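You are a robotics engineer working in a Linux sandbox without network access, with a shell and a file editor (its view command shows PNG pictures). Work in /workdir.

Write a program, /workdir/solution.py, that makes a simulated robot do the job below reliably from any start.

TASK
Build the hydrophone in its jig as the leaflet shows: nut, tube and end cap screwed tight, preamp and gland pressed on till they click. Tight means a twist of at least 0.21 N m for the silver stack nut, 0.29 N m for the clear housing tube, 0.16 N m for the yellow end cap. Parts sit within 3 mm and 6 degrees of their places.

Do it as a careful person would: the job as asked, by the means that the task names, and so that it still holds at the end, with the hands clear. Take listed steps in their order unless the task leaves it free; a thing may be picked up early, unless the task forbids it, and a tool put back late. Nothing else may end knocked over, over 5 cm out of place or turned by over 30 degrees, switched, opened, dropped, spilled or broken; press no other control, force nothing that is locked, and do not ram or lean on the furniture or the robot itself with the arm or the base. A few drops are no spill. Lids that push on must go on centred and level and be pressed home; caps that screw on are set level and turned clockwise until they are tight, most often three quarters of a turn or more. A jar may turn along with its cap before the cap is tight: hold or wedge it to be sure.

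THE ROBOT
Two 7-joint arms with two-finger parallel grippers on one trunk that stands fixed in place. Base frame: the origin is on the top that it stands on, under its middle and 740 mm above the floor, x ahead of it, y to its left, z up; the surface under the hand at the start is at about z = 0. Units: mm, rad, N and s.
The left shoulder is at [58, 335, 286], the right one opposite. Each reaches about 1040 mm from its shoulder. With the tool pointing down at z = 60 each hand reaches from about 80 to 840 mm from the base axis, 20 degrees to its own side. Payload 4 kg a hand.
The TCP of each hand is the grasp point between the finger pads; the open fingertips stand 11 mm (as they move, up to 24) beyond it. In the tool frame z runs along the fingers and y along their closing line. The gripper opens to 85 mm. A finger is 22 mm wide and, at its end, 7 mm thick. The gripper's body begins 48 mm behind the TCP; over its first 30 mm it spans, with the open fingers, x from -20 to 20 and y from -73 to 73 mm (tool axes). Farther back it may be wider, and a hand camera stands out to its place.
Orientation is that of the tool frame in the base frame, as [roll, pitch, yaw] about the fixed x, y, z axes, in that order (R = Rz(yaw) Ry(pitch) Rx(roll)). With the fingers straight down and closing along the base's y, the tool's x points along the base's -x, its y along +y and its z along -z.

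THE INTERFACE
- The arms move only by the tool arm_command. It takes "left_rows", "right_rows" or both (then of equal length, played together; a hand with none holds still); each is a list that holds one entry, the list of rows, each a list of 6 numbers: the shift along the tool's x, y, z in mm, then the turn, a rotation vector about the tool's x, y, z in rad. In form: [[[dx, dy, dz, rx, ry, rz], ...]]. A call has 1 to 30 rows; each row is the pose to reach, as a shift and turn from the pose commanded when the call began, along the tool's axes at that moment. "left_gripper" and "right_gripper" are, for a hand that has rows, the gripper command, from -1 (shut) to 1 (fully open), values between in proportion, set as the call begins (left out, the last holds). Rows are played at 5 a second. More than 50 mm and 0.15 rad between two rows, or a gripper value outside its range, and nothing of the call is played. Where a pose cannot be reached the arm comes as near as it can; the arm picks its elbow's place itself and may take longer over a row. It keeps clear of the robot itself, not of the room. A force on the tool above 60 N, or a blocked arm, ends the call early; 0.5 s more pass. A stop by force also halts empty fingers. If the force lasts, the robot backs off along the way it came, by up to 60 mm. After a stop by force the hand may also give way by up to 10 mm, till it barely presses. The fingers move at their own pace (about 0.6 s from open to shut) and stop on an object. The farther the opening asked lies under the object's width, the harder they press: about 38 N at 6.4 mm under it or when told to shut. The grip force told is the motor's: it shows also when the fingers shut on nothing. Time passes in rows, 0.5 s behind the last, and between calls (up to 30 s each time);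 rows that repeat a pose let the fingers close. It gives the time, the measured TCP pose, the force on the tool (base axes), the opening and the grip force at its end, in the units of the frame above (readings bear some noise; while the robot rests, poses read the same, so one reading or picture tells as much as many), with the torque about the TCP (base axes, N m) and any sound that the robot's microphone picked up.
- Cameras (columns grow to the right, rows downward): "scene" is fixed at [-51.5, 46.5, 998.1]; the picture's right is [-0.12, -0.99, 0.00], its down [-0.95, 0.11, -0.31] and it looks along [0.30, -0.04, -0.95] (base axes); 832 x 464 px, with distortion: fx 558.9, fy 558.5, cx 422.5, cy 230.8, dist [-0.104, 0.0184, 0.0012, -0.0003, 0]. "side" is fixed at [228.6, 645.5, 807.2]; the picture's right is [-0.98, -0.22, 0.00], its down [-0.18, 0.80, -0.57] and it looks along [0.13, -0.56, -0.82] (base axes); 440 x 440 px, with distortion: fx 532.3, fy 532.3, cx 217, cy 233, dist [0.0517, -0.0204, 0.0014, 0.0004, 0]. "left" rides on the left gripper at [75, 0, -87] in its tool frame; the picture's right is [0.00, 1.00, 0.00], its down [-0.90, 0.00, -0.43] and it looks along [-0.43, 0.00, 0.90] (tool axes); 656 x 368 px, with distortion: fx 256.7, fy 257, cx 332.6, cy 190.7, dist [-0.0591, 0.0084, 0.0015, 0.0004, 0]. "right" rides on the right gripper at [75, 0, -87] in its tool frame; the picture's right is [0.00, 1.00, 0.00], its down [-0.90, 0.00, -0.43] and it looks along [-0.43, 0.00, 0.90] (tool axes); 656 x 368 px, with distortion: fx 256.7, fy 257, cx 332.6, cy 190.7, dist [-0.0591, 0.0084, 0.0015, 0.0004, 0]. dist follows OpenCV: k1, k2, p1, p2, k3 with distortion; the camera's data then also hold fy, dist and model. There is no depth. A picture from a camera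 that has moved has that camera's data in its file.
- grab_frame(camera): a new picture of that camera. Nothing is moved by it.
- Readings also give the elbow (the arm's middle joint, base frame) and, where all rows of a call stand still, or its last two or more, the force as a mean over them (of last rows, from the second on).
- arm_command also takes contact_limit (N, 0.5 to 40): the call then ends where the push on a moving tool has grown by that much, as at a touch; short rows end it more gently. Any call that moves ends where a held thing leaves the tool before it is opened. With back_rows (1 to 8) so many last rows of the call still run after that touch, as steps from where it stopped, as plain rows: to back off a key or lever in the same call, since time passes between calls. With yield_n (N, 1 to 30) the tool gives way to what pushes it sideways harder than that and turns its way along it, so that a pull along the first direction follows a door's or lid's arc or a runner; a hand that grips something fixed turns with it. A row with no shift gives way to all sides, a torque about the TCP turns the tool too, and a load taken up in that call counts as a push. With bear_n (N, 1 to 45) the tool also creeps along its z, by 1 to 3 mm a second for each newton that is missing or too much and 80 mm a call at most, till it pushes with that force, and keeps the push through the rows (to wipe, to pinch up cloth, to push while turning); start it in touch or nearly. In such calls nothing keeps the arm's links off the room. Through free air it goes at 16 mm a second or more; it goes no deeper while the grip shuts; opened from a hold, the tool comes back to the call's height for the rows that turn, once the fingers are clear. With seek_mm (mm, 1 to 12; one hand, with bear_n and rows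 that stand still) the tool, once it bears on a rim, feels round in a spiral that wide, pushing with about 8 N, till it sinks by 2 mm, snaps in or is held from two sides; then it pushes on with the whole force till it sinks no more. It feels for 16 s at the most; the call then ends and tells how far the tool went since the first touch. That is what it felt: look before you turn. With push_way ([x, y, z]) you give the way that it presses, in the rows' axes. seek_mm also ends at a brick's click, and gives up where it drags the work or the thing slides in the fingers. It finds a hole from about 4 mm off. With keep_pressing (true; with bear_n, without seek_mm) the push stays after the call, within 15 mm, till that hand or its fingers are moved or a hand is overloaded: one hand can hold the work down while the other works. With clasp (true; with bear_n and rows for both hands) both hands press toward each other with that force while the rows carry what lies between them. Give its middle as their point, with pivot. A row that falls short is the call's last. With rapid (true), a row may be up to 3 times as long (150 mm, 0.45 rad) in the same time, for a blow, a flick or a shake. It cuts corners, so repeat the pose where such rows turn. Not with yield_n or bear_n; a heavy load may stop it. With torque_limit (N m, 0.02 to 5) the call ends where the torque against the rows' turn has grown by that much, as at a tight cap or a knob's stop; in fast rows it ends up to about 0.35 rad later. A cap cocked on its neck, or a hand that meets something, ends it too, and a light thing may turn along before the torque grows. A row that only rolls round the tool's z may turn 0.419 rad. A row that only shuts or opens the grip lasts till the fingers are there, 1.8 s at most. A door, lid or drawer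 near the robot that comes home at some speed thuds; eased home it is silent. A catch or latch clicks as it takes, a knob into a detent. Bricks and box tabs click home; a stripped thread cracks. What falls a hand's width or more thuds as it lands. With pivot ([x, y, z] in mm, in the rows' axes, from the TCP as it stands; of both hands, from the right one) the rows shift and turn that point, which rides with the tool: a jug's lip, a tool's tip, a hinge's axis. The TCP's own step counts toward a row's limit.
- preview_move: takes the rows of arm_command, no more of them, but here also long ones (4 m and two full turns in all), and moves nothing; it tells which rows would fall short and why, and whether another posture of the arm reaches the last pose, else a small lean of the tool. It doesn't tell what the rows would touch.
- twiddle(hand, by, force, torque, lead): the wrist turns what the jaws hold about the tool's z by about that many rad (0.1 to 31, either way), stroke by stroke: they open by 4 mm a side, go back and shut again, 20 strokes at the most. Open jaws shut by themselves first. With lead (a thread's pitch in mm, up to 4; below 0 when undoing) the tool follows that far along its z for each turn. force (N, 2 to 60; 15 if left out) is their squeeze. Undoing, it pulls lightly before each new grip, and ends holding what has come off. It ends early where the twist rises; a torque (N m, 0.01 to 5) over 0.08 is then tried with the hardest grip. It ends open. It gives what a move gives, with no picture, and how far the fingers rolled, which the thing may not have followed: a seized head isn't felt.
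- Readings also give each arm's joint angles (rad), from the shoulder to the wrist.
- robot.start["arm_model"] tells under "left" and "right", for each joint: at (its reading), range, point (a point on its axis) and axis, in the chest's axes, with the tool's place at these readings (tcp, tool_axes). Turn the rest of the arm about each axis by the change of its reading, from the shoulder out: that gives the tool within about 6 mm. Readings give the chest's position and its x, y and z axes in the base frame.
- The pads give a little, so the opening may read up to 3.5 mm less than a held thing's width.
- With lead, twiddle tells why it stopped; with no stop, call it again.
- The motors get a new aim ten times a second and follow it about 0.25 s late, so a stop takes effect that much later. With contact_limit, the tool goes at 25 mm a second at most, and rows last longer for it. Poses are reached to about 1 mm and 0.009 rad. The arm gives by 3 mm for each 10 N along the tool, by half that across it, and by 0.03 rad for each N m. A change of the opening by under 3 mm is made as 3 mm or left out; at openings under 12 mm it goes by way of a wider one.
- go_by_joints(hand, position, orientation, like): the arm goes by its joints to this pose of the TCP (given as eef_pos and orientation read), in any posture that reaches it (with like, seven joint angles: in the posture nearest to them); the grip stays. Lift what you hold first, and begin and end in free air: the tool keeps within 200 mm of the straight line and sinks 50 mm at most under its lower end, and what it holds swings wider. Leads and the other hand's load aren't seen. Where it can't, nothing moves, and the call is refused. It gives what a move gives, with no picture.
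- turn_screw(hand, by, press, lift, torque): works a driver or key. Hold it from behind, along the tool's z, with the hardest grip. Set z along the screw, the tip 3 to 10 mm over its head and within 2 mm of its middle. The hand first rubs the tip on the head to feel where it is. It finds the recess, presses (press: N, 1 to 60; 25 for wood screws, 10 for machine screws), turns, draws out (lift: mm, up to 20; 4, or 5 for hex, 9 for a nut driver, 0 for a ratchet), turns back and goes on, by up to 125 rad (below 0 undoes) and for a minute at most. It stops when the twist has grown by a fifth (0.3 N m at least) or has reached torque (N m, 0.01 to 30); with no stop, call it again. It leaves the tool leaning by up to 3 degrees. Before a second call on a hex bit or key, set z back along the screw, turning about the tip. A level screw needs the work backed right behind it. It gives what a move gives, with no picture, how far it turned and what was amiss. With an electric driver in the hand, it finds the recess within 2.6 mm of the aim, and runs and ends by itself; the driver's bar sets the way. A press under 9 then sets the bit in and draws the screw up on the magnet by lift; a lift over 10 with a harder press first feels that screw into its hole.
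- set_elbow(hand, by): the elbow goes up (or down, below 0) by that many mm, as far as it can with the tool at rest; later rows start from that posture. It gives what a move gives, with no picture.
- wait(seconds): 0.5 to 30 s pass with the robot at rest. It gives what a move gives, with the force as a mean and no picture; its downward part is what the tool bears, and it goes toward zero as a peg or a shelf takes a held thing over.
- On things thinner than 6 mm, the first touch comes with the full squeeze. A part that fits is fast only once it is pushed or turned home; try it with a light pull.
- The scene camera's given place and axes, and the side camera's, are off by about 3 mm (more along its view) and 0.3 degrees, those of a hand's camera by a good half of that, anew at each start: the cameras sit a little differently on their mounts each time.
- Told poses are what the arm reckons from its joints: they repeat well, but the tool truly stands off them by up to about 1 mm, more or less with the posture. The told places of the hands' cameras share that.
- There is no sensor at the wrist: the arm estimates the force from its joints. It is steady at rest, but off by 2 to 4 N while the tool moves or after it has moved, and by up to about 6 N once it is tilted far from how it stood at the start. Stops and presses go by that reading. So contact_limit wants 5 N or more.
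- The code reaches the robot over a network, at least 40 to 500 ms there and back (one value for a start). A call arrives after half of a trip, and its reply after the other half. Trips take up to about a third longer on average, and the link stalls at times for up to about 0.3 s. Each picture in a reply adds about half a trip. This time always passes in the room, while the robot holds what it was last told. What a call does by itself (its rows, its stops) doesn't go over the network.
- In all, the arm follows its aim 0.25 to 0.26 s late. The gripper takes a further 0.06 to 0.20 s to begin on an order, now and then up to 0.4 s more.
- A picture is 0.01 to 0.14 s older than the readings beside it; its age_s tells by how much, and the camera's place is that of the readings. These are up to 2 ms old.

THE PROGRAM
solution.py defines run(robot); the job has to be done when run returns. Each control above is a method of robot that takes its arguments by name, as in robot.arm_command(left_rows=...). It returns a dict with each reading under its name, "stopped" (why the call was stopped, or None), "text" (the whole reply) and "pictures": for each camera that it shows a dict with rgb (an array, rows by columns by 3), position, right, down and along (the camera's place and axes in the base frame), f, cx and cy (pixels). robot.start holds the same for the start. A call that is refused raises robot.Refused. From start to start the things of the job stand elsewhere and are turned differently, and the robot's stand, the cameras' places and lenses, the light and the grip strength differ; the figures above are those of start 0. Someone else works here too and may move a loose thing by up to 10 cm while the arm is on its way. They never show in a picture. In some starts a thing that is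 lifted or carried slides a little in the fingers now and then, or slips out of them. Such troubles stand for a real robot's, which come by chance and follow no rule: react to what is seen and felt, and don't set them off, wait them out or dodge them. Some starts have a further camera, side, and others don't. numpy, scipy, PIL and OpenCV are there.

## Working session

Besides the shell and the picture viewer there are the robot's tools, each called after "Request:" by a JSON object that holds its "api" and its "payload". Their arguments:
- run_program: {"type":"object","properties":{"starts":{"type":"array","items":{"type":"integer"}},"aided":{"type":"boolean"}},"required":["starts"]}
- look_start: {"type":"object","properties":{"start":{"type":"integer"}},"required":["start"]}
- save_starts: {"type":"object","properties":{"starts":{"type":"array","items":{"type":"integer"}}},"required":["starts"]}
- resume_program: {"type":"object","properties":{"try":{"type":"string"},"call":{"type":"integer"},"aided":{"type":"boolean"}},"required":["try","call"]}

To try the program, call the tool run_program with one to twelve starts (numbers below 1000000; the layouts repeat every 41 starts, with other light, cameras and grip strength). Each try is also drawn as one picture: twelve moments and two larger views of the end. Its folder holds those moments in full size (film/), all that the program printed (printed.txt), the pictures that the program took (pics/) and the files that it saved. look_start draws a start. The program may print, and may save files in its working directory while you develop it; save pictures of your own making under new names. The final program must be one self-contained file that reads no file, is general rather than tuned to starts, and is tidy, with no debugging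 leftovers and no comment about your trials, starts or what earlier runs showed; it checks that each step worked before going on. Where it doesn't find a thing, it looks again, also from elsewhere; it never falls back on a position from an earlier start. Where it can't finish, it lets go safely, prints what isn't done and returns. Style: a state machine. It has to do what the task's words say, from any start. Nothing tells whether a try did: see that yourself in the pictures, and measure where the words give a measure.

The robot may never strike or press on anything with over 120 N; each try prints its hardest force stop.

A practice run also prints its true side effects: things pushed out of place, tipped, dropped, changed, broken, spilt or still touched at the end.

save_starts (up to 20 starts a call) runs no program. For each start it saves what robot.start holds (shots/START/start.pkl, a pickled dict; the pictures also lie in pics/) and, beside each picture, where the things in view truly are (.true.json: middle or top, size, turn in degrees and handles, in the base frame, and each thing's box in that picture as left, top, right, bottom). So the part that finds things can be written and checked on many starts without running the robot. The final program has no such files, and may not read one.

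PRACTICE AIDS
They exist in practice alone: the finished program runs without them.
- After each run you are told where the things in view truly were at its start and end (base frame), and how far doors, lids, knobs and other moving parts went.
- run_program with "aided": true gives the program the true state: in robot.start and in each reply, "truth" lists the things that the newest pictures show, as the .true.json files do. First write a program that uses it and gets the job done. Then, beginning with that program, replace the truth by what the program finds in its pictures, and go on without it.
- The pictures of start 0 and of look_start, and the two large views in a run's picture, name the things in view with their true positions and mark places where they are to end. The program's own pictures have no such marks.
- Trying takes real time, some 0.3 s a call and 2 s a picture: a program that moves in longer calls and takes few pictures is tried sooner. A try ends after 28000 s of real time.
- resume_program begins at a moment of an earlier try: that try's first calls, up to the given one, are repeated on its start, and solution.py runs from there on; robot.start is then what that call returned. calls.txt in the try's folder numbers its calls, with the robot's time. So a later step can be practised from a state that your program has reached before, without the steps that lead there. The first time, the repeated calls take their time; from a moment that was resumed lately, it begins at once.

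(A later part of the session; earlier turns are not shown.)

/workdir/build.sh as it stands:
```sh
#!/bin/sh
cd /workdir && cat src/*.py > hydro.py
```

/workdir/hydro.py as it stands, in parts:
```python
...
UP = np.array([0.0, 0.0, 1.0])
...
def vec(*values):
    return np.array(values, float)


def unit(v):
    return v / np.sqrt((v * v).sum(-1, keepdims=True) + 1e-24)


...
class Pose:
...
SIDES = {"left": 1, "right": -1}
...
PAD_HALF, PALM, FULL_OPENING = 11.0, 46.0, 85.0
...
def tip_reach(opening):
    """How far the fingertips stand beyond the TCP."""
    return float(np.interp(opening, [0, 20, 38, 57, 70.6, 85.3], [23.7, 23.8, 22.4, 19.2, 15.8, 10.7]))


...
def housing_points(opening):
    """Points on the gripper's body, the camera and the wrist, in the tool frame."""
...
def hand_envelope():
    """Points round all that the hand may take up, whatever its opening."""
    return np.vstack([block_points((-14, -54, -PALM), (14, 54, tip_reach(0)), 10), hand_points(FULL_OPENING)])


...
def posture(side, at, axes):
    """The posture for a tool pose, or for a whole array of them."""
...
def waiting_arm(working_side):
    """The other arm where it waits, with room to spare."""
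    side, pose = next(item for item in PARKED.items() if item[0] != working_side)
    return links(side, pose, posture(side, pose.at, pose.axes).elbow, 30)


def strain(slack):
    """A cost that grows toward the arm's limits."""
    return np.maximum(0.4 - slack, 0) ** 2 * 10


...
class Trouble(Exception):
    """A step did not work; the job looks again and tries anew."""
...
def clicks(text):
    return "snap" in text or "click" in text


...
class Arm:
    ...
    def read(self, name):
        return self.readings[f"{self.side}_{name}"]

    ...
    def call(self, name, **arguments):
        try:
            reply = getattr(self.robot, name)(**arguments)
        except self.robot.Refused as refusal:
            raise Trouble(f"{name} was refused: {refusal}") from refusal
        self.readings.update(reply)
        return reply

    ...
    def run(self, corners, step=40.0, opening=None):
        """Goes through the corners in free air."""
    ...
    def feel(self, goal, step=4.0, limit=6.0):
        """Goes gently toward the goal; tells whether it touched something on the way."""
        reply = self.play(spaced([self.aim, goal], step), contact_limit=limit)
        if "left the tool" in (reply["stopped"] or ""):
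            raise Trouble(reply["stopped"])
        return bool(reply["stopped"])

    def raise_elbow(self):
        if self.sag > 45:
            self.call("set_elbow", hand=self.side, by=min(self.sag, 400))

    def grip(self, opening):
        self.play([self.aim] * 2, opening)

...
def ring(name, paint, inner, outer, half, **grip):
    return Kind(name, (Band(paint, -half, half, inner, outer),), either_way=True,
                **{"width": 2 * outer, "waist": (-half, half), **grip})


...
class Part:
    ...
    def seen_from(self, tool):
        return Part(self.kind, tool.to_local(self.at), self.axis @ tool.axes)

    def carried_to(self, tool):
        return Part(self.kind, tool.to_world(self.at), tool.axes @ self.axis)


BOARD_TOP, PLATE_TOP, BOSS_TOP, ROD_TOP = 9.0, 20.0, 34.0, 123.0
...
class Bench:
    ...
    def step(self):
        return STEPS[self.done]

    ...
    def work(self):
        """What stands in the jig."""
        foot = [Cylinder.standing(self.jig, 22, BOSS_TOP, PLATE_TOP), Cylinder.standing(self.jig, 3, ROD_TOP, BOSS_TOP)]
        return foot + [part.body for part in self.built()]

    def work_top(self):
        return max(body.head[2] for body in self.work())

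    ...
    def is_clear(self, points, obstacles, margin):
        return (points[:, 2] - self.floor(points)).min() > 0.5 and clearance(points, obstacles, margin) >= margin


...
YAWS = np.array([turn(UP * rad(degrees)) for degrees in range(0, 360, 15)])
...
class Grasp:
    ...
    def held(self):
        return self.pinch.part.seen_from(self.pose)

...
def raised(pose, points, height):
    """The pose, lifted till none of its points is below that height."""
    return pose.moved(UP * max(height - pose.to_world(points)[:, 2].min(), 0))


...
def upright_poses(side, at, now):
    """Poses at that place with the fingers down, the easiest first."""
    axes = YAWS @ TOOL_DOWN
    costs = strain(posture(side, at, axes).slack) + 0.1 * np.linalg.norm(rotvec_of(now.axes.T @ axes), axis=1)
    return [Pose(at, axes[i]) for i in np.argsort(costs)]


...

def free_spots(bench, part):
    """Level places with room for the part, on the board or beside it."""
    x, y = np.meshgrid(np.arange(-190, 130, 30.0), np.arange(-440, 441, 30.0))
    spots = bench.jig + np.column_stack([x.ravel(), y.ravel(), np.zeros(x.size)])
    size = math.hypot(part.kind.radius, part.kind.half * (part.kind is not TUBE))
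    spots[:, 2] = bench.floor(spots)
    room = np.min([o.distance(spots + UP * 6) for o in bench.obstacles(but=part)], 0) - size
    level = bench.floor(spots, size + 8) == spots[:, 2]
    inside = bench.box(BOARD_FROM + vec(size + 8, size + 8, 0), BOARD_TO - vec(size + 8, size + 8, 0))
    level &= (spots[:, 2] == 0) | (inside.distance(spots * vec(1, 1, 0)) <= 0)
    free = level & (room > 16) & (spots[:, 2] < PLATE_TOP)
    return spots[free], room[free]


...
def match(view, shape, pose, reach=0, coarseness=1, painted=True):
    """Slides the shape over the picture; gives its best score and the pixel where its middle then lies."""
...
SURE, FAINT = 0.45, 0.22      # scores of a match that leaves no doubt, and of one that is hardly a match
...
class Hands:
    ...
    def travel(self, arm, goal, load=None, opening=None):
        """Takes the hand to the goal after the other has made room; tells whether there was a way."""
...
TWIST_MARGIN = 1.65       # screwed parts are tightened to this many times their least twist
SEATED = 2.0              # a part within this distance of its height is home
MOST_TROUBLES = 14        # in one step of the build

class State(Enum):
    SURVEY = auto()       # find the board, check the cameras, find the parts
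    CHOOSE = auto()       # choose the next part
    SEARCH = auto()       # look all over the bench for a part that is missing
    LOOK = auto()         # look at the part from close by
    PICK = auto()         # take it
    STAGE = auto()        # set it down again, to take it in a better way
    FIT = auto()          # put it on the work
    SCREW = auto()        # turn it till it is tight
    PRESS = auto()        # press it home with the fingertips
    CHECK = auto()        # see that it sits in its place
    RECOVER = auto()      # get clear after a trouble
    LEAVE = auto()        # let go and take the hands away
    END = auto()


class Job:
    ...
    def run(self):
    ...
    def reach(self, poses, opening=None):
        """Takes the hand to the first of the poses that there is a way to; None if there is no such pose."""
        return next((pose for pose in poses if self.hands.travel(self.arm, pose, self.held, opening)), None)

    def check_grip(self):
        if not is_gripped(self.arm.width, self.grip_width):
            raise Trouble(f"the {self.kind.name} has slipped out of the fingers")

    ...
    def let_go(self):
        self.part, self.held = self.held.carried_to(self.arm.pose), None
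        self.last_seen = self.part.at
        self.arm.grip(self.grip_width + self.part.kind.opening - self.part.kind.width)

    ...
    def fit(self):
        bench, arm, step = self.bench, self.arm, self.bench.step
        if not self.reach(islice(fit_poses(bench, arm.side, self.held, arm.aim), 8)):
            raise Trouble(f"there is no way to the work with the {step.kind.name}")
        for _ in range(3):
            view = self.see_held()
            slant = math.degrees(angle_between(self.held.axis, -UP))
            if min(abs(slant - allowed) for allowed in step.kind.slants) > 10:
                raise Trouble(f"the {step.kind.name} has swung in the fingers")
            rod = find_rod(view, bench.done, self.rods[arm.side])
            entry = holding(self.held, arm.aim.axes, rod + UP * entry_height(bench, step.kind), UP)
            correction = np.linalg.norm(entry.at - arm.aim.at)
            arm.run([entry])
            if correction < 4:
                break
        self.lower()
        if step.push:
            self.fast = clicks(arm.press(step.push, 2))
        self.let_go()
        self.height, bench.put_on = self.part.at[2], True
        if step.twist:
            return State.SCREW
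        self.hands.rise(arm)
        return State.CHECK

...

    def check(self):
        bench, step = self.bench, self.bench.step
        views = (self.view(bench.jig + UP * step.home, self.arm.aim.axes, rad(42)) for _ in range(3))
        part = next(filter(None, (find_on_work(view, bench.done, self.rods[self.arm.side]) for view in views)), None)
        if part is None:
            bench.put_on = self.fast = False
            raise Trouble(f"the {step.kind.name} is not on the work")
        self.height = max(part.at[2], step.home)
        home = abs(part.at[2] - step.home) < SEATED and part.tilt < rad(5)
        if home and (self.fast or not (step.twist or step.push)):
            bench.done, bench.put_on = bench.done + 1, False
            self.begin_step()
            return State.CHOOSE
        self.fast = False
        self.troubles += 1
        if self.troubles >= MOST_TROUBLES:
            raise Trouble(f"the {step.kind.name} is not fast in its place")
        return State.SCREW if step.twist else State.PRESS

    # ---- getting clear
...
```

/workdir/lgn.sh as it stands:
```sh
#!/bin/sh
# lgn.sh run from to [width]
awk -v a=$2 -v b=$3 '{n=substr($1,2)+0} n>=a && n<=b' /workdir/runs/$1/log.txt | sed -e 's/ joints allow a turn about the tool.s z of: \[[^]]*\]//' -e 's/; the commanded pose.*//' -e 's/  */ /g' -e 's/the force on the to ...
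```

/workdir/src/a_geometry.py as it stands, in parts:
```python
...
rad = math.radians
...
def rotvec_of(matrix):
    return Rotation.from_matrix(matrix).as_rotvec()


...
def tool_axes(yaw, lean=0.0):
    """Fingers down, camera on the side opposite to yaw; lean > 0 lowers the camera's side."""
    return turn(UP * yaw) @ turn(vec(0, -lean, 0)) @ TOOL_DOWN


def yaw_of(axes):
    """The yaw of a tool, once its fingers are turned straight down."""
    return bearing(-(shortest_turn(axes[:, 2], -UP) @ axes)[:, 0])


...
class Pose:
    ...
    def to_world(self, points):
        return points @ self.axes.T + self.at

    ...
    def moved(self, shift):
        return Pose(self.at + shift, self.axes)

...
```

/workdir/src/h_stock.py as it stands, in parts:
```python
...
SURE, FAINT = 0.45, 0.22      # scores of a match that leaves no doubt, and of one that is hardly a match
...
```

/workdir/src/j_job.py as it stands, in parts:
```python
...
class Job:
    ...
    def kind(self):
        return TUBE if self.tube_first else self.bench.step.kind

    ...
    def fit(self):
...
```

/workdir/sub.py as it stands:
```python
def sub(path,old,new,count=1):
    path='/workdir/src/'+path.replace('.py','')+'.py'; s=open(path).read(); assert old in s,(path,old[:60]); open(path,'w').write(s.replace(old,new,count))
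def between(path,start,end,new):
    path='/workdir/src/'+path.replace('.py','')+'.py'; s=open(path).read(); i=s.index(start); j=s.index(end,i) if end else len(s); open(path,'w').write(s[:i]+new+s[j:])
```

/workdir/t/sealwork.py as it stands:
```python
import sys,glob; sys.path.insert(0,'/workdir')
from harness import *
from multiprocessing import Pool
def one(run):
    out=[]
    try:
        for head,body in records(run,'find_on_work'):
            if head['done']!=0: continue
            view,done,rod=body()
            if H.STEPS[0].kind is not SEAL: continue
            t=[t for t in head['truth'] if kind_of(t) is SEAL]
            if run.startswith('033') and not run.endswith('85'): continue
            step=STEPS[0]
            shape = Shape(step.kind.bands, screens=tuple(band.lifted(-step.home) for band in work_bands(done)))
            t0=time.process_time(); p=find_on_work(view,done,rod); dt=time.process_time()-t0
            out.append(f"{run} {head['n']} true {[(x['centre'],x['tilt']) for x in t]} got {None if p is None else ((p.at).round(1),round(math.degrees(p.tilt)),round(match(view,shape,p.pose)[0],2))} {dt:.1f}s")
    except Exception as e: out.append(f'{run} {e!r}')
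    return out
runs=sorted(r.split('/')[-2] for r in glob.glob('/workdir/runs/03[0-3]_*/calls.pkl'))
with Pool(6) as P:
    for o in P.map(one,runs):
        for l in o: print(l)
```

```bash
cd /workdir && cat src/f_sight.py
```

```text
# ---------------------------------------------------------------- pictures, and shapes in them

@dataclass(frozen=True)
class Paint:
    """A range of colours. Hue (degrees) and depth are polar coordinates of (log R/G, log B/G)."""
    hue: tuple = (-360, 360)
    depth: tuple = (-1, 9)
    light: tuple = (-99, 999)
    glares: float = 0.0     # how well a pixel that is washed out to white fits it
    pales: float = 0.0      # how much of its depth a sheen takes away
    gain: float = 1.0       # makes up for the edges that do not show between dark faces


PAINTS = {"board": Paint((-180, -140), (0.22, 0.6), (30, 999)),
          "red": Paint((-27, 12), (0.35, 9)),
          "blue": Paint((105, 172), (0.3, 9)),
          "green": Paint((-172, -115), (0.6, 9), glares=0.6, pales=0.2),
          "yellow": Paint((-102, -72), (0.65, 9), glares=0.6),
          "brass": Paint((-118, -64), (0.55, 1.25), glares=0.6),
          "gilt": Paint((-118, -60), (0.35, 9), glares=0.6, pales=0.2),
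          "copper": Paint((-66, -28), (0.52, 9), glares=0.6),
          "cream": Paint((-150, -65), (0.06, 0.33), (55, 999), glares=0.85),
          "silver": Paint(depth=(-1, 0.14), light=(60, 999), glares=0.6),
          "paper": Paint(depth=(-1, 0.22), light=(60, 999), glares=0.6),
          "clear": Paint(depth=(-1, 0.32), light=(66, 999)),
          "dark": Paint(depth=(-1, 0.3), light=(-99, 100), gain=1.3),
          "black": Paint(depth=(-1, 0.35), light=(-99, 72), gain=1.4)}
BOARD_COLOUR = vec(80, 120, 103)


def within(values, limits, softness):
    return np.clip(np.minimum(values - limits[0], limits[1] - values) / softness + 0.5, 0, 1)


def is_green(colours):
    return (colours[..., 1] > 1.15 * colours[..., 0] + 2) & (colours[..., 1] > 0.97 * colours[..., 2])


def flat_grid(low, high, cell, z):
    return np.stack(np.meshgrid(*(np.arange(a, b, cell) for a, b in zip(low[:2], high[:2])), [z]), -1)[:, :, 0]


def joined(pairs):
    return [np.concatenate(column) for column in zip(*pairs)]


class Shape:
    """What a camera sees of a round thing, or of a flat one with corners, in the thing's own frame.
    The bands of `screens` belong to other things that may hide it."""
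    CELL = 0.25

    def __init__(self, bands=(), corners=(), screens=()):
        self.bands = bands
        section = np.array([c for band in bands for c in band.corners()] + [(np.hypot(*c[:2]), c[2]) for c in corners])
        self.size = math.hypot(2 * section[:, 0].max(), np.ptp(section[:, 1]))
        self.spacing = math.sqrt(self.size) / 2.4
        joints = Counter((corner, band.paint) for band in bands for corner in band.corners())
        circles = [hoop(r, h, self.spacing) for r, h in {c for (c, _), count in joints.items() if count == 1} if r]
        self.creases = joined([(points, np.cross(UP, outward)) for points, outward in circles]
                              + [stroke(a, b, self.spacing) for a, b in zip(corners, corners[1:] + corners[:1])])
        outlines = np.array([band.corners() for band in bands + screens]).reshape(-1, 4, 2)
        self.origin = outlines.min((0, 1), initial=0) - 1
        solid = np.zeros(((outlines.max((0, 1), initial=0) - self.origin) / self.CELL + 5).astype(int)[::-1], np.uint8)
        for outline in outlines:
            cv2.fillPoly(solid, [np.round((outline - self.origin) / self.CELL).astype(int)], 1)
        self.solid = cv2.erode(solid, np.ones((3, 3), np.uint8)).astype(bool)

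    @cached_property
    def skin(self):
        """Points on the faces, with their normals and paints."""
        patches = []
        for band in self.bands:
            for share in (0.3, 0.7):
                for height, outer, normal in ((band.low, band.outer, -UP), (band.high, band.outer - band.taper, UP)):
                    points, outward = hoop(band.inner + share * (outer - band.inner), height, 2 * self.spacing)
                    patches.append((points, 0 * outward + normal, [band.paint] * len(points)))
                points, outward = hoop(band.outer - share * band.taper, band.low + share * (band.high - band.low),
                                       2 * self.spacing * min(1, 12 / (band.high - band.low)))
                patches.append((points, outward, [band.paint] * len(points)))
        return joined(patches)

    def exposed(self, points, eye):
        """Which of the points the thing itself does not hide."""
        steps = np.r_[0.7, 1.5, np.arange(2.5, np.hypot(*self.solid.shape * vec(1, 2)) * self.CELL, 1.8)]
        probes = points[:, None] + unit(eye - points)[:, None] * steps[:, None]
        cells = (np.stack([np.hypot(probes[..., 0], probes[..., 1]), probes[..., 2]], -1) - self.origin) / self.CELL
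        column, row = (np.clip(cells[..., i] + 0.5, 0, self.solid.shape[1 - i] - 1).astype(int) for i in (0, 1))
        return ~self.solid[row, column].any(1)

    def edges(self, eye):
        """Points on the creases and flanks that show from the eye, and the edge's direction at each."""
        lines = [self.creases]
        for band in self.bands:
            share = (eye[2] - band.low) / (band.high - band.low)
            cosine = (band.outer - share * band.taper) / max(np.hypot(*eye[:2]), 1e-3)
            for side in (1, -1) if abs(cosine) < 1 else ():
                outward = heading(bearing(eye) + side * math.acos(cosine))
                lines.append(stroke(*(r * outward + UP * h for r, h in band.corners()[1:3]), self.spacing))
        points, directions = joined(lines)
        shown = self.exposed(points, eye) & (np.abs((unit(eye - points) * directions).sum(1)) < 0.93)
        return points[shown], directions[shown]

    def faces(self, eye, up):
        """Points on the faces that show from the eye, and their paints. Silver that does not face up
        mirrors the bench, and is left out."""
        points, normals, paints = self.skin
        shown = ((unit(eye - points) * normals).sum(1) > 0.35) & ((paints != "silver") | (normals @ up > 0.6))
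        shown[shown] = self.exposed(points[shown], eye)
        return points[shown], paints[shown]


@cache
def shape_of(kind):
    return Shape(kind.bands)


class Picture:
    """The colours and edges in a camera's picture."""

    def __init__(self, rgb, white):
        self.rgb = cv2.GaussianBlur((rgb * white).astype(np.float32), (0, 0), 0.5)
        self.glare = rgb[..., 1] > 215

    @lru_cache(maxsize=4)
    def colours(self):
        """The hue, the depth and the lightness of each pixel."""
        red, green, blue = cv2.split(np.log(self.rgb + 8))
        return np.degrees(np.arctan2(blue - green, red - green)), np.hypot(red - green, blue - green), self.rgb.max(2)

    @lru_cache(maxsize=12)
    def paint(self, name):
        """How well each pixel matches that paint, from 0 to 1."""
        paint, (hue, depth, light) = PAINTS[name], self.colours()
        depth = depth + paint.pales * within(light, (150, 999), 30)
        likeness = within(hue, paint.hue, 10) * within(depth, paint.depth, 0.12) * within(light, paint.light, 30)
        return np.maximum(likeness, self.glare * np.float32(paint.glares))

    @lru_cache(maxsize=10)
    def grain(self, coarseness):
        """The edges at that coarseness, as complex numbers at twice the angle of their normals; 1 long if distinct."""
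        soft = cv2.GaussianBlur(self.rgb, (0, 0), 0.6 * coarseness)
        gain = coarseness / 4 / (cv2.transform(soft, np.full((3, 3), 1 / 3)) + 30)
        gx, gy = (cv2.Sobel(soft, cv2.CV_32F, 1 - i, i) * gain for i in (0, 1))
        xx, yy, xy = (cv2.transform(a * b, np.ones((1, 3))) for a, b in ((gx, gx), (gy, gy), (gx, gy)))
        strength = cv2.dilate(xx + yy, np.ones((2 * coarseness + 1,) * 2, np.uint8))
        return ((xx - yy + 2j * xy) / (strength + 0.008)).astype(np.complex64)


class View:
    """A picture, with the pose of its camera and with the places where something hides the bench."""

    def __init__(self, frame, camera, white):
        self.camera = camera
        self.focal = vec(frame["f"], frame.get("fy", frame["f"]))
        self.middle = vec(frame["cx"], frame["cy"]) - 0.5
        self.lens = vec(*frame.get("dist", [0] * 5))
        self.picture = Picture(frame["rgb"], white)
        self.clear = np.zeros(self.picture.glare.shape, np.float32)
        self.clear[3:-3, 3:-3] = 1

    def project(self, points):
        local = self.camera.to_local(points)
        flat = local[..., :2] / np.maximum(local[..., 2:], 1)
        square = (flat ** 2).sum(-1, keepdims=True)
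        k1, k2, p1, p2, k3 = self.lens
        held = np.minimum(square, 2.6)
        skew = 2 * flat * (flat @ vec(p2, p1))[..., None] + square * vec(p2, p1)
        return (flat * (1 + held * (k1 + held * (k2 + held * k3))) + skew * (square < 2.6)) * self.focal + self.middle

    def ray(self, pixels):
        flat = cv2.undistortPoints((pixels - self.middle).reshape(-1, 1, 2) / self.focal, np.eye(3), self.lens)
        return unit(np.insert(flat.reshape(pixels.shape), 2, 1, -1) @ self.camera.axes.T)

    def point_at(self, pixel, z):
        """Where the pixel's ray comes to that height."""
        ray = self.ray(pixel)
        return self.camera.at + ray * (z - self.camera.at[2]) / min(ray[2], -1e-3)

    def scale(self, point):
        """Pixels to the millimetre at that point."""
        return self.focal[0] / max(self.camera.to_local(point)[2], 1)

    @staticmethod
    def sample(layer, pixels):
        pixels = np.clip(pixels, -9, 9999).astype(np.float32)
        values = cv2.remap(layer, pixels.reshape(len(pixels), -1, 2), None, cv2.INTER_LINEAR)
        return values.reshape(pixels.shape[:-1] + layer.shape[2:])

    def shows(self, points):
        return self.sample(self.clear, self.project(points)) > 0.99

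    def without(self, hulls):
        """The same picture, with what lies behind these convex sets of points marked as hidden."""
        view = copy(self)
        view.clear = self.clear.copy()
        for points in hulls:
            points = points[self.camera.to_local(points)[:, 2] > 5]
            if len(points):
                corners = np.clip(self.project(points), -5000, 5000).astype(np.int32)
                cv2.fillConvexPoly(view.clear, cv2.convexHull(corners), 0)
        return view

    def without_limbs(self, limbs):
        """The same for long bodies, which may reach past the camera."""
        height, width = self.clear.shape
        rays = self.ray(flat_grid((1.5, 1.5), (width, height), 4, 0)[..., :2])
        free = np.ones(rays.shape[:2], np.float32)
        for limb in limbs:
            balls = np.linspace(limb.foot, limb.head, 24) - self.camera.at
            tangents = np.sqrt(np.maximum((balls ** 2).sum(1) - limb.radius ** 2, 0))
            free *= ((rays @ balls.T <= tangents) | (tangents < limb.radius)).all(-1)
        view = copy(self)
        view.clear = self.clear * cv2.resize(free, (width, height), interpolation=cv2.INTER_NEAREST)
        return view

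    def balance(self, board):
        """The gains that would give these points of the board its own colour."""
        colours = self.sample(self.picture.rgb, self.project(board[self.shows(board)]))
        gains = BOARD_COLOUR / np.median(colours[is_green(colours)], 0)
        return gains / gains[1]

    def outline(self, shape, pose):
        """The shape's edges in the picture: points in space, their pixels and their normals there."""
        points, directions = shape.edges(pose.to_local(self.camera.at))
        points = pose.to_world(points)
        pixels = self.project(points)
        along = unit(self.project(points + 0.2 * directions @ pose.axes.T) - pixels)
        return points, pixels, along[:, ::-1] * vec(1, -1)

    def edge_offsets(self, pixels, normals, reach):
        """How far along each normal the nearest edge lies, and how distinct that edge is."""
        ticks = np.arange(-reach - 1, reach + 1.1, 0.5)
        probes = pixels[:, None] + ticks[:, None] * normals[:, None]
        along = (normals[:, ::-1] * vec(1, -1))[:, None]
        colours = sum(self.sample(self.picture.rgb, probes + side * along) for side in (-0.8, 0, 0.8)) / 3
        slopes = np.linalg.norm(colours[:, 2:] - colours[:, :-2], axis=2)
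        before, peak, after = slopes[:, :-2], slopes[:, 1:-1], slopes[:, 2:]
        merits = np.sqrt(peak) * ((peak >= before) & (peak > after)) * np.exp(-(ticks[2:-2] / reach) ** 2)
        best = (np.arange(len(pixels)), merits.argmax(1))
        nudge = 0.25 * (after - before)[best] / np.maximum((2 * peak - before - after)[best], 1e-3)
        contrast = peak[best] / (colours.mean((1, 2)) + 30)
        return ticks[2:-2][best[1]] + nudge, np.clip(contrast / 0.08 - 0.25, 0, 1) * (merits[best] > 0)


def match(view, shape, pose, reach=0, coarseness=1, painted=True):
    """Slides the shape over the picture; gives its best score and the pixel where its middle then lies."""
    ticks = np.arange(-round(reach / coarseness), round(reach / coarseness) + 1) * coarseness
    height, width = view.clear.shape

    def share(layer, pixels, weights, doubt):
        columns, rows = (np.clip(np.round(pixels[:, i]).astype(int) + ticks[:, None], 0, size - 1)
                         for i, size in enumerate((width, height)))
        cells = rows[:, None] * width + columns
        clear = view.clear.take(cells)
        total = ((layer.take(cells) * clear) @ weights.astype(layer.dtype)).real.clip(0)
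        return (total + doubt / 2) / (np.maximum(clear.sum(2), 0.75 * len(pixels)) + doubt)

    _, pixels, normals = view.outline(shape, pose)
    scores = share(view.picture.grain(coarseness), pixels, (normals @ [1, -1j]) ** 2, 0)
    if painted:
        scores *= PAINTS[shape.bands[0].paint].gain
        points, paints = shape.faces(pose.to_local(view.camera.at), pose.axes[2])
        for paint in set(paints):
            chosen = paints == paint
            pixels = view.project(pose.to_world(points[chosen]))
            scores *= share(view.picture.paint(paint), pixels, np.ones(len(pixels)), 1) ** math.sqrt(chosen.mean())
    row, column = np.unravel_index(scores.argmax(), scores.shape)
    return scores[row, column], view.project(pose.at) + ticks[[column, row]]


def fit(views, shape, pose, spread, expected=None, frame=np.eye(3), reaches=(3, 2, 1.5, 1.5)):
    """Draws the shape onto the edges in the pictures. It is expected near a pose, within the spread:
    three shifts and three turns along the frame's axes."""
    expected = expected or pose
    for reach in reaches:
        slopes, offsets, weights = [np.zeros((0, 6))], [[]], [[]]
        for view in views:
            points, pixels, normals = view.outline(shape, pose)
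            offset, distinct = view.edge_offsets(pixels, normals, reach)
            moves = np.concatenate([frame.T[:, None] + 0 * points, np.cross(frame.T[:, None], points - pose.at) / 50])
            slopes.append(((view.project(points + moves) - pixels) * normals).sum(2).T * vec(1, 1, 1, 50, 50, 50))
            offsets.append(offset)
            weights.append(distinct * view.shows(points) * 80 / len(points))
        slopes, offsets, weights = (np.concatenate(column) for column in (slopes, offsets, weights))
        drift = np.r_[(pose.at - expected.at) @ frame, rotvec_of(pose.axes @ expected.axes.T) @ frame]
        step = np.zeros(6)
        for tolerance in (reach / 2, reach / 3, reach / 4):
            trusted = slopes.T * weights / (1 + ((offsets - slopes @ step) / tolerance) ** 2) ** 2
            step = np.linalg.solve(trusted @ slopes + np.diag(spread ** -2), trusted @ offsets - drift / spread ** 2)
        pose = Pose(pose.at + frame @ step[:3], turn(frame @ step[3:]) @ pose.axes)
    return pose
```

```bash
cd /workdir && cat > t/ed2.py <<'EOF'
from sub import *
between('h_stock','''    poses = [max(poses, key=lambda p: match(view, shape, p, 2, 2)[0])]''','''    return Part(step.kind, pose.at, pose.axes[:, 2]) if match''','''    spread = vec(1.5, 1.5, 3, 0.08, 0.08, 1e-4) if step.kind.wall else vec(0.4, 0.4, 3, 0.03, 0.03, 1e-4)

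    def best_fit(guesses):
        likely = sorted(guesses, key=lambda p: -match(view, shape, p, 2, 2)[0])[:1 + len(guesses) // 8]
        return max((fit([view], shape, p, spread, reaches=(4, 3, 2, 1.5)) for p in likely),
                   key=lambda p: match(view, shape, p)[0])

    pose = best_fit(poses)
    if step.kind.wall and match(view, shape, pose)[0] < SURE:
        hanging = [Part(step.kind, rod + UP * (step.home + 9.5) + aside * way, unit(UP + 0.36 * way)).pose
                   for way in map(heading, np.radians(range(0, 360, 20))) for aside in (2, 6, 10, 14, 18)]
        pose = max(pose, best_fit(hanging), key=lambda p: match(view, shape, p)[0])
''')
EOF
git status 2>/dev/null | head -2; grep -n "def find_on_work" -A22 src/h_stock.py | head -30; grep -c notice_drop src/j_job.py
```

```text
112:def find_on_work(view, done, rod):
113-    """The part of the present step as it sits on the work; None if it is not there."""
114-    step = STEPS[done]
115-    shape = Shape(step.kind.bands, screens=tuple(band.lifted(-step.home) for band in work_bands(done)))
116-    heights = np.arange(step.home - 2, max(step.rest + 8, ROD_TOP + step.kind.half + 2), 1.5)
117-    poses = [Pose(rod + UP * z, np.eye(3)) for z in heights]
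118-    poses = [max(poses, key=lambda p: match(view, shape, p, 2, 2)[0])]
119-    if step.kind.wall:
120-        poses += [Part(step.kind, rod + vec(0, 0, step.home + 7) + 2 * way, unit(UP + 0.28 * way)).pose
121-                  for way in map(heading, np.radians(range(0, 360, 30)))]
122-    spread = vec(1.5, 1.5, 3, 0.08, 0.08, 1e-4) if step.kind.wall else vec(0.4, 0.4, 3, 0.03, 0.03, 1e-4)
123-    pose = max((fit([view], shape, p, spread, reaches=(4, 3, 2, 1.5)) for p in poses),
124-               key=lambda p: match(view, shape, p)[0])
125-    return Part(step.kind, pose.at, pose.axes[:, 2]) if match(view, shape, pose)[0] > FAINT else None
126-
127-
128-class Eyes:
129-    """The cameras, with what has been learnt of their mounts and colours."""
130-
131-    def __init__(self, robot, arms, bench):
132-        self.robot, self.arms, self.bench = robot, arms, bench
133-        self.fixed = sorted(set(robot.start["pictures"]) - set(SIDES))
134-        self.mounts, self.whites = {}, {}
3
```

```bash
cd /workdir && cat > t/ed2.py <<'EOF'
from sub import *
between('h_stock','''    heights = np.arange(step.home - 2''','''    return Part(step.kind, pose.at, pose.axes[:, 2]) if match''','''    spread = vec(1.5, 1.5, 3, 0.08, 0.08, 1e-4) if step.kind.wall else vec(0.4, 0.4, 3, 0.03, 0.03, 1e-4)

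    def score(pose, reach=0, rough=1):
        return match(view, shape, pose, reach, rough)[0]

    def best_fit(guesses, count):
        likeliest = sorted(guesses, key=lambda guess: -score(guess, 2, 2))[:count]
        return max((fit([view], shape, guess, spread, reaches=(4, 3, 2, 1.5)) for guess in likeliest), key=score)

    heights = np.arange(step.home - 2, max(step.rest + 8, ROD_TOP + step.kind.half + 2), 1.5)
    pose = best_fit([Pose(rod + UP * z, np.eye(3)) for z in heights], 1)
    if step.kind.wall and score(pose) < SURE:
        hanging = [Part(step.kind, rod + UP * (step.home + 9.5) + aside * way, unit(UP + 0.36 * way)).pose
                   for way in map(heading, np.radians(range(0, 360, 20))) for aside in (2, 6, 10, 14, 18)]
        pose = max(pose, best_fit(hanging, 10), key=score)
''')
sub('h_stock','''if match(view, shape, pose)[0] > FAINT else None


class Eyes''','''if score(pose) > FAINT else None


class Eyes''')
EOF
python - < t/ed2.py && ./build.sh && export OMP_NUM_THREADS=1; python - < t/sealwork.py 2>&1 | cut -c1-160 | sed -e 's/array//; s/np.float32//'
```

```text
031_start42 106 true [([306.0, -39.0, 22.0], 0)] got (([306.3, -39.2,  20.7]), 0, (0.58)) 0.3s
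031_start43 103 true [([356.0, 10.0, 22.0], 0)] got (([355. ,  11.2,  20.5]), 0, (0.49)) 0.3s
031_start44 110 true [([305.0, -40.0, 22.0], 0)] got (([304.4, -39.8,  20.3]), 0, (0.55)) 0.3s
031_start46 105 true [([356.0, -40.0, 22.0], 0)] got (([354.5, -39.1,  20.2]), 1, (0.54)) 0.3s
031_start49 110 true [([305.0, -89.0, 22.0], 0)] got (([305.9, -89.9,  20.3]), 0, (0.62)) 0.3s
031_start50 103 true [([306.0, 10.0, 22.0], 0)] got (([305.4,  11.1,  20.2]), 0, (0.51)) 0.3s
031_start51 103 true [([354.0, -41.0, 22.0], 0)] got (([355.2, -41.3,  20.3]), 1, (0.5)) 0.3s
031_start52 121 true [([305.0, 60.0, 22.0], 0)] got (([305.4,  59.7,  20.9]), 0, (0.51)) 0.3s
031_start53 103 true [([305.0, -89.0, 22.0], 0)] got (([304.8, -88.9,  20.2]), 0, (0.51)) 0.3s
032_start41 102 true [([297.0, 54.0, 32.0], 21)] got (([297.7,  53.8,  31.1]), 21, (0.68)) 0.7s
032_start41 105 true [([297.0, 54.0, 32.0], 21)] got (([299.4,  54.1,  29.7]), 22, (0.69)) 0.7s
032_start41 109 true [([297.0, 54.0, 32.0], 21)] got (([297.4,  54. ,  31.2]), 21, (0.69)) 0.6s
032_start41 211 true [([305.0, 59.0, 22.0], 180)] got (([305.6,  59.6,  21.5]), 0, (0.6)) 0.2s
032_start43 101 true [([387.0, 66.0, 17.0], 12)] got None 0.5s
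032_start43 105 true [([387.0, 66.0, 17.0], 12)] got None 0.6s
032_start43 108 true [([387.0, 66.0, 17.0], 12)] got None 0.5s
032_start43 137 true [([354.0, 10.0, 22.0], 0)] got (([353.7,   9.5,  21.3]), 0, (0.47)) 0.2s
032_start47 126 true [([355.0, 10.0, 22.0], 0)] got (([354.6,   9.1,  25.7]), 5, (0.38)) 0.8s
032_start47 137 true [([354.0, 10.0, 22.0], 0)] got (([355.7,   9.6,  20.5]), 0, (0.47)) 0.3s
032_start54 123 true [([356.0, -140.0, 22.0], 0)] got (([ 353.9, -138.9,   20.2]), 1, (0.56)) 0.3s
032_start55 128 true [([356.0, 10.0, 22.0], 0)] got (([355.4,  12.1,  20.2]), 1, (0.55)) 0.3s
032_start56 107 true [([356.0, 10.0, 22.0], 0)] got (([354.5,   9.9,  20.3]), 1, (0.51)) 0.3s
032_start57 102 true [([354.0, 11.0, 22.0], 0)] got (([354.7,  10.5,  23.6]), 4, (0.49)) 0.3s
032_start57 113 true [([354.0, 11.0, 22.0], 0)] got (([354.1,  10.1,  20.3]), 4, (0.33)) 0.7s
032_start57 124 true [([354.0, 11.0, 22.0], 0)] got (([354.1,  10.9,  20.4]), 0, (0.47)) 0.2s
032_start58 133 true [([304.0, -39.0, 22.0], 0)] got (([305.1, -38.9,  20.5]), 1, (0.63)) 0.3s
032_start59 103 true [([354.0, 11.0, 22.0], 0)] got (([354.8,  10.3,  20.9]), 0, (0.48)) 0.3s
032_start60 191 true [([354.0, 60.0, 22.0], 0)] got (([354.4,  60.9,  20.5]), 0, (0.59)) 0.3s
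033_start85 69 true [([312.0, -37.0, 32.0], 21)] got (([312.3, -37. ,  31.2]), 21, (0.62)) 0.7s
033_start85 72 true [([312.0, -37.0, 32.0], 21)] got (([314. , -36. ,  29.2]), 20, (0.57)) 0.5s
033_start85 76 true [([312.0, -37.0, 32.0], 21)] got (([311.2, -37.4,  30.7]), 21, (0.63)) 0.6s
```

```bash
cd /workdir && cat > t/ed3.py <<'EOF'
from sub import *
sub('e_plans','''def free_spots(bench, part):''','''def touch_poses(bench, side, now, opening, height):
    """Tool poses with the fingertips at that height on the work's axis and a free way down, best first.
    Far under the rod's top the fingers lean, so that the hand passes the rod."""
    lean = rad(38) if height < ROD_TOP - 60 else 0
    axes, rise = YAWS @ tool_axes(0, lean), UP * (bench.work_top() + 40 - height)
    at = bench.jig + UP * height - axes @ vec(PAD_HALF * bool(lean), 0, tip_reach(opening))
    slack = np.minimum(posture(side, at, axes).slack, posture(side, at + rise, axes).slack)
    obstacles = bench.obstacles()[len(bench.work()):] + waiting_arm(side)
    for i in np.argsort(strain(slack) + 0.1 * np.linalg.norm(rotvec_of(now.axes.T @ axes), axis=1)):
        path = [Pose(at[i] + share * rise, axes[i]).to_world(housing_points(opening)) for share in (0, 0.3, 0.6, 1)]
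        if slack[i] > 0 and all(bench.is_clear(points, obstacles, 10) for points in path):
            yield Pose(at[i], axes[i])


def free_spots(bench, part):''')
sub('j_job','''    FIT = auto()          # put it on the work
    SCREW = auto()        # turn it till it is tight
''','''    FIT = auto()          # bring it over the work
    LOWER = auto()        # put it on
    SCREW = auto()        # turn it till it is tight
    RETAKE = auto()       # take hold of it again, where it hangs on the work
    NUDGE = auto()        # push the seal ring off the boss's edge
''')
between('j_job','''        self.lower()
        if step.push:''','''    def check(self):''','''        return State.LOWER

    def lower(self):
        arm, step = self.arm, self.bench.step
        self.feel_way_on()
        if step.push:
            self.fast = clicks(arm.press(step.push, 2))
        self.let_go()
        self.height, self.bench.put_on = self.part.at[2], True
        if step.twist:
            return State.SCREW
        self.hands.rise(arm)
        return State.CHECK

    def feel_way_on(self):
        """Feels the held part down onto the work; where it catches on a rim, it feels round for the way on."""
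        arm, step = self.arm, self.bench.step

        def height():
            self.check_grip()
            return self.held.carried_to(arm.pose).at[2]

        lowest = step.rest - 4
        if step.kind.slants == (0,):
            lowest = max(lowest, height() - arm.pose.at[2] + OVER_ROD)
        for _ in range(4):
            touched = arm.feel(arm.aim.moved(UP * (lowest - height())), 2)
            if height() < step.rest + 3 or not touched:
                return
            if step.kind.wall:
                break
            arm.press(7, 1, seek_mm=3)
            if height() < max(lowest, step.rest) + 3:
                return
        raise Trouble(f"the {step.kind.name} does not go on")

    # ---- making it fast

    def over_work(self, height):
        """The hand upright on the work's axis at that height, turned as it is but away from the wrist's stops."""
        roll = self.arm.read("joint angles")[6]
        yaw = yaw_of(self.arm.aim.axes) + SIDES[self.arm.side] * (roll - np.clip(roll, -2, 2))
        return Pose(self.rods[self.arm.side] + UP * height, tool_axes(yaw))

    def gripping_height(self):
        return self.height + self.kind.hold[0] + tip_reach(self.kind.width)

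    def straddle(self):
        """Brings the open fingers round the part on the work."""
        arm, opening = self.arm, self.kind.opening
        if np.linalg.norm((arm.aim.at - self.bench.jig)[:2]) > 10 or arm.aim.axes[2, 2] > -0.95:
            top = max(self.bench.work_top(), self.height + self.kind.half)
            if not self.reach(upright_poses(arm.side, self.bench.jig + UP * (top + 45), arm.aim)[:6], opening):
                raise Trouble("the hand finds no way to the work")
        arm.run([self.over_work(self.gripping_height())], 10, opening)
        arm.raise_elbow()

    def screw(self):
        arm, step = self.arm, self.bench.step
        to_go = (max(self.height - step.home, 0) + 4) / step.pitch * 2 * math.pi
        while to_go > 0 and not self.fast:
            self.straddle()
            reply = arm.call("twiddle", hand=arm.side, by=8, force=15, lead=step.pitch,
                             torque=TWIST_MARGIN * step.twist)
            arm.aim = arm.pose
            rolled = reply["fingers rolled"]
            to_go -= max(rolled, 1)
            self.height = max(self.height - rolled * step.pitch / (2 * math.pi), step.home)
            self.fast = "torque asked for" in (reply["stopped"] or "") and rolled < 1.5
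        arm.run([self.over_work(arm.aim.at[2])], 10, step.kind.opening)
        self.hands.rise(arm)
        return State.CHECK

    def retake(self):
        self.straddle()
        self.arm.grip(0)
        self.held = Part(self.kind, self.rods[self.arm.side] + UP * self.height, UP).seen_from(self.arm.pose)
        self.grip_width, self.bench.put_on = self.kind.width, False
        return State.LOWER

    def hover_over(self, poses, opening):
        """Takes the hand over the first of these poses on the work that it gets to, and returns that pose."""
        for pose in islice(poses, 8):
            pose = pose.moved(self.rods[self.arm.side] - self.bench.jig)
            top = max(self.bench.work_top(), self.height + self.kind.half)
            if self.hands.travel(self.arm, raised(pose, hand_envelope(), top + 12), opening=opening):
                return pose
        raise Trouble("the hand finds no way to the work")

    def nudge(self):
        """Sets a finger on the plate beside the ring's low side, and pushes that to the boss."""
        arm, aside = self.arm, (self.part.at - self.rods[self.arm.side]) * vec(1, 1, 0)
        poses = touch_poses(self.bench, arm.side, arm.aim, FULL_OPENING, PLATE_TOP - 3)
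        pose = self.hover_over(iter(sorted(poses, key=lambda p: -abs(p.axes[:, 1] @ aside))), FULL_OPENING)
        outward = pose.axes[:, 1] * np.sign(pose.axes[:, 1] @ aside)
        stroke_length = outward @ aside + 6
        beside = outward * (self.kind.radius + stroke_length - FULL_OPENING / 2)
        arm.run([arm.aim.moved(beside)])
        arm.feel(pose.moved(beside), 3)
        arm.run([arm.aim.moved(UP * 1.5)])
        arm.feel(arm.aim.moved(-outward * stroke_length), 1)
        arm.run([arm.aim.moved(outward * 4)])
        self.hands.rise(arm)
        return State.PRESS

    def press(self):
        """Presses with the fingertips shut on a top, or on both sides of a ring."""
        arm, step, kind = self.arm, self.bench.step, self.kind
        opening = 0 if step.push else max(2 * kind.radius - 10, 9)
        poses = touch_poses(self.bench, arm.side, arm.aim, opening, step.home + kind.half - 3)
        arm.feel(self.hover_over(poses, opening), 3)
        arm.press(1.35 * step.push or 8, 3)
        self.fast = True
        self.hands.rise(arm)
        return State.CHECK

''')
sub('j_job','''        self.height = max(part.at[2], step.home)
        home = abs(part.at[2] - step.home) < SEATED and part.tilt < rad(5)
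''','''        self.part, self.height = part, max(part.at[2], step.home)
        home = -1.5 * SEATED < part.at[2] - step.home < SEATED and part.tilt < rad(5)
''')
sub('j_job','''        return State.SCREW if step.twist else State.PRESS
''','''        if step.kind.wall:
            return State.NUDGE if part.tilt > rad(10) else State.PRESS
        if self.height > step.rest + SEATED and self.gripping_height() > OVER_ROD + 3:
            return State.RETAKE
        return State.SCREW if step.twist else State.PRESS
''')
sub('j_job','''MOST_TROUBLES = 14 ''','''OVER_ROD = ROD_TOP - PALM + 4     # the lowest TCP of an upright hand on the work's axis
MOST_TROUBLES = 14 ''')
sub('j_job',"self.hover_over(iter(sorted(poses, key=lambda p: -abs(p.axes[:, 1] @ aside))), FULL_OPENING)","self.hover_over(sorted(poses, key=lambda p: -abs(p.axes[:, 1] @ aside)), FULL_OPENING)")
EOF
python - < t/ed3.py && ./build.sh && python -c "import hydro" && cat src/a_geometry.py
```

```text
"""Builds the hydrophone in its jig with a two-armed robot. Units: mm, rad, N."""
import math
from collections import Counter
from contextlib import suppress
from copy import copy
from dataclasses import dataclass, field, replace
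from enum import Enum, auto
from functools import cache, cached_property, lru_cache
from itertools import chain, islice, product

import cv2
import numpy as np
from scipy.optimize import least_squares
from scipy.spatial.transform import Rotation

# ---------------------------------------------------------------- geometry

UP = np.array([0.0, 0.0, 1.0])
TOOL_DOWN = np.diag([-1.0, 1.0, -1.0])
rad = math.radians


def vec(*values):
    return np.array(values, float)


def unit(v):
    return v / np.sqrt((v * v).sum(-1, keepdims=True) + 1e-24)


def turn(rotvec):
    return cv2.Rodrigues(rotvec)[0]


def rotvec_of(matrix):
    return Rotation.from_matrix(matrix).as_rotvec()


def wrap(angle):
    return (angle + math.pi) % (2 * math.pi) - math.pi


def bearing(v):
    return math.atan2(v[1], v[0])


def heading(angle):
    return vec(math.cos(angle), math.sin(angle), 0)


def angle_between(a, b):
    return math.acos(min(max(unit(a) @ unit(b), -1), 1))


def across(direction):
    """A level direction at right angles to the given one."""
    return unit(vec(-direction[1], direction[0] + 1e-7, 0))


def shortest_turn(a, b):
    """The least rotation that takes direction a to direction b."""
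    return turn(unit(np.cross(a, b) + 1e-7 * across(a)) * angle_between(a, b))


def at_height(point, z):
    return vec(point[0], point[1], z)


def hoop(radius, height, spacing):
    """Points round a circle, and the directions out from its middle."""
    angles = np.linspace(0, 2 * math.pi, max(10, round(2 * math.pi * radius / spacing)), endpoint=False)
    outward = np.column_stack([np.cos(angles), np.sin(angles), 0 * angles])
    return radius * outward + UP * height, outward


def stroke(start, end, spacing):
    """Points along a line, and its direction at each."""
    count = math.ceil(np.linalg.norm(end - start) / spacing)
    return start + (np.arange(count)[:, None] + 0.5) / count * (end - start), np.tile(unit(end - start), (count, 1))


def tool_axes(yaw, lean=0.0):
    """Fingers down, camera on the side opposite to yaw; lean > 0 lowers the camera's side."""
    return turn(UP * yaw) @ turn(vec(0, -lean, 0)) @ TOOL_DOWN


def yaw_of(axes):
    """The yaw of a tool, once its fingers are turned straight down."""
    return bearing(-(shortest_turn(axes[:, 2], -UP) @ axes)[:, 0])


@dataclass
class Pose:
    at: np.ndarray
    axes: np.ndarray

    def to_world(self, points):
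        return points @ self.axes.T + self.at

    def to_local(self, points):
        return (points - self.at) @ self.axes

    def moved(self, shift):
        return Pose(self.at + shift, self.axes)

    def towards(self, other, share):
        swing = rotvec_of(self.axes.T @ other.axes)
        return Pose(self.at + share * (other.at - self.at), self.axes @ turn(share * swing))


@dataclass
class Cylinder:
    """An obstacle between two end points."""
    foot: np.ndarray
    head: np.ndarray
    radius: float

    @staticmethod
    def standing(place, radius, top, bottom=-20.0):
        return Cylinder(at_height(place, bottom), at_height(place, top), radius)

    def points(self, spacing=12.0):
        """Points round the cylinder."""
        length = np.linalg.norm(self.head - self.foot)
        pose = Pose(self.foot, shortest_turn(UP, self.head - self.foot))
        heights = np.linspace(0, length, 2 + int(length / spacing / 2))
        return pose.to_world(np.vstack([hoop(self.radius, height, spacing)[0] for height in heights]))

    def distance(self, points):
        half = np.linalg.norm(self.head - self.foot) / 2
        axis = unit(self.head - self.foot)
        offset = points - (self.foot + self.head) / 2
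        along = offset @ axis
        out = np.sqrt(np.maximum((offset ** 2).sum(-1) - along ** 2, 0)) - self.radius
        over = np.abs(along) - half
        return np.hypot(np.maximum(out, 0), np.maximum(over, 0)) + np.minimum(np.maximum(out, over), 0)


@dataclass
class Box:
    """An obstacle with a pose and half sizes."""
    pose: Pose
    half: np.ndarray

    @staticmethod
    def between(low, high):
        low, high = vec(*low), vec(*high)
        return Box(Pose((low + high) / 2, np.eye(3)), (high - low) / 2)

    def distance(self, points):
        out = np.abs(self.pose.to_local(points)) - self.half
        return np.linalg.norm(np.maximum(out, 0), axis=-1) + np.minimum(out.max(-1), 0)


def clearance(points, obstacles, enough=40.0):
    """The least distance from the points to any obstacle; from `enough` on it is not told apart."""
    middle = (points.min(0) + points.max(0)) / 2
    spread = np.linalg.norm(points - middle, axis=1).max()
    near = (o for o in obstacles if o.distance(middle) < spread + enough)
    return min([enough] + [float(o.distance(points).min()) for o in near])
```

```bash
cd /workdir && ./lgn.sh 033_start86 55 110 200 | head -40; ./lgn.sh 033_start83 60 130 200 | head -30; cat t/nutshow.py | head -40; head -50 t/nutset.py
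```

```text
[56 142] take_stock stack nut [ 88.5 -178.2 7.3] ax [0. 0. 1.] true [89.0, -179.0, 7.0] tilt 0 err [-0.5 0.8 0.3] 0.61; pream 0.61
[56 142] PICK 0 l cpu 31
[62 153] find_again shift [-0.2 0. -0. ] true [89.0, -179.0, 7.0] tilt 0 err [-0.7 0.8 0.3] sc 0.61
[66 164] FIT 0 l cpu 32
[67 164] find_held change [-0.4 0. -0.4] 0.7deg true [89.0, -178.0, 89.0] tilt 1 err [-0.7 -0.3 0.7] sc 0.50
[67 164] ARRIVE 0 [([89.0, -178.0, 89.0], 1)]
[70 167] arm_command {} p [96.1, -173.2, 210.5] F [0.2, -1.3, -0.7] Mz -0.19 w 41.1 q7 1.215 | left heard: thud
[71 169] INJECT stack nut lift [ 96. -172. 210.] after troubles 0
[71 169] TROUBLE injected drop
[71 169] RECOVER 0 l cpu 32
[72 170] SEARCH 0 l cpu 32
[77 180] LOOK 0 r cpu 34
[83 196] take_stock stack 0.32
[83 196] TROUBLE the stack nut is not where it was seen
[83 196] RECOVER 0 l cpu 37
[83 196] CHOOSE 0 l cpu 37
[83 196] LOOK 0 l cpu 37
[96 230] take_stock stack 0.25
[96 230] TROUBLE the stack nut is not where it was seen
[96 230] RECOVER 0 r cpu 41
[96 230] CHOOSE 0 r cpu 41
[96 230] LOOK 0 r cpu 41
[105 253] take_stock stack 0.35
[105 253] TROUBLE the stack nut is not where it was seen
[105 253] RECOVER 0 l cpu 47
[105 253] CHOOSE 0 l cpu 47
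[105 253] LOOK 0 l cpu 47
[62 128] find_held change [ 0.2 -0.1 0.4] 0.7deg true [415.0, -31.0, 89.0] tilt 0 err [ 0.8 0.2 -0.2] sc 0.46
[65 135] arm_command {} p [415.7, -29.7, 35.7] F [2.2, -0.5, -1.7] Mz 0.27 w 27.0 q7 -1.094 | right stopped in row 9 (right hand): touch
[67 138] LOOK 0 r cpu 32
[76 149] take_stock stack nut [414.8 -30.2 16. ] ax [0. 0. 1.] true [415.0, -30.0, 16.0] tilt 0 err [-0.2 -0.2 0. ] 0.61
[76 149] PICK 0 l cpu 33
[80 151] find_again shift [ 0.1 -0.1 -0. ] true [415.0, -30.0, 16.0] tilt 0 err [-0.1 -0.3 0. ] sc 0.64
[84 160] TROUBLE the fingers did not get the stack nut
[84 160] RECOVER 0 l cpu 33
[85 161] CHOOSE 0 l cpu 33
[85 161] LOOK 0 l cpu 33
[94 179] take_stock stack 0.73; seal 0.64
[94 179] TROUBLE the stack nut is not where it was seen
[94 179] RECOVER 0 r cpu 35
[94 179] CHOOSE 0 r cpu 35
[94 179] LOOK 0 r cpu 35
[102 200] take_stock conta 0.60; cable 0.59; stack nut [ 413.3 -112.9 15.6] ax [0. 0. 1.] true [412.0, -113.0, 16.0] tilt 0 err [ 1.3 0.1 -0.4] 0.59
[102 200] PICK 0 r cpu 36
[106 204] find_again shift [-0.1 0.4 -0. ] true [412.0, -113.0, 16.0] tilt 0 err [ 1.2 0.5 -0.4] sc 0.66
[110 212] FIT 0 r cpu 37
[111 212] find_held change [-0.2 -0. 0.3] 1.1deg true [413.0, -113.0, 90.0] tilt 2 err [ 0.3 0.1 -0.7] sc 0.12
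[111 212] ARRIVE 0 [([413.0, -113.0, 90.0], 2)]
[114 217] arm_command {} p [304.9, -39.0, 161.1] F [1.1, 0.6, -0.3] Mz 0.25 w 41.4 q7 0.878 | right heard: thud
[115 218] INJECT stack nut carry [305. -39. 161.] after troubles 3
[115 218] TROUBLE injected drop
[115 218] RECOVER 0 r cpu 38
[116 219] CHECK 0 r cpu 38
[119 221] find_on_work None
[122 223] find_on_work None
[126 233] find_on_work None
[126 233] TROUBLE the stack nut is not on the work
from harness import *; import glob; from mont import mont
ims=[]
def crop(v,at,r,tag):
    c=v.project(at); h=int(r*v.scale(at)); im=np.clip(v.picture.rgb,0,255).astype(np.uint8)[:,:,::-1]
    im=cv2.getRectSubPix(np.ascontiguousarray(im),(2*h,2*h),tuple(map(float,c))); im=cv2.resize(im,(170,170),interpolation=cv2.INTER_CUBIC)
    cv2.putText(im,tag,(2,11),0,.38,(255,0,255),1); return im
for run in os.environ['R'].split():
    for r,n,name,k,a,t in pickle.load(open(f't/flip_{run}.pkl','rb')):
        if k.name[:3]!=os.environ.get('K','sta'): continue
        vs=a[1] if name=='take_stock' else [a[0]]
        for v in vs: ims.append(crop(v,vec(*t['centre']),k.radius*1.6,f"{run[-2:]}:{n} {name[5:9]} {t['tilt']}"))
mont(ims,'v/a.png',9)
# collects nut views with truth: (view, Part fitted, true tilt, tag)
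from harness import *
import glob
out=[]
runs=sorted(os.path.basename(os.path.dirname(p)) for p in glob.glob('runs/033_*/calls.pkl'))
for run in runs:
    try:
        for head,load in records(run):
            if not head['truth']: continue
            want=KN[open(f'runs/{run}/printed.txt').readline()[7:].strip()]
            if want not in (NUT,PREAMP,CAP): continue
            T=[t for t in head['truth'] if kind_of(t) is want]
            if not T: continue
            a=load()
            if a is None: continue
            n=head['name']
            if n=='take_stock' and len(a)>4 and a[4] is want:
                if np.linalg.norm(a[2]-T[0]['centre'])<30: out.append((run,head['n'],n,want,a,T[0]))
            elif n in('find_again','find_held','find_on_work'): out.append((run,head['n'],n,want,a,T[0]))
    except Exception as e: print(run,repr(e)[:80])
    pickle.dump([o for o in out],open(f't/flip_{run}.pkl','wb')); 
    print(run,Counter((o[3].name[:3],o[2][:9],o[5]['tilt']>120) for o in out).most_common(20).__len__(),[(o[1],o[3].name[:3],o[5]['tilt']) for o in out if o[5]['tilt']>30]); out=[]
```

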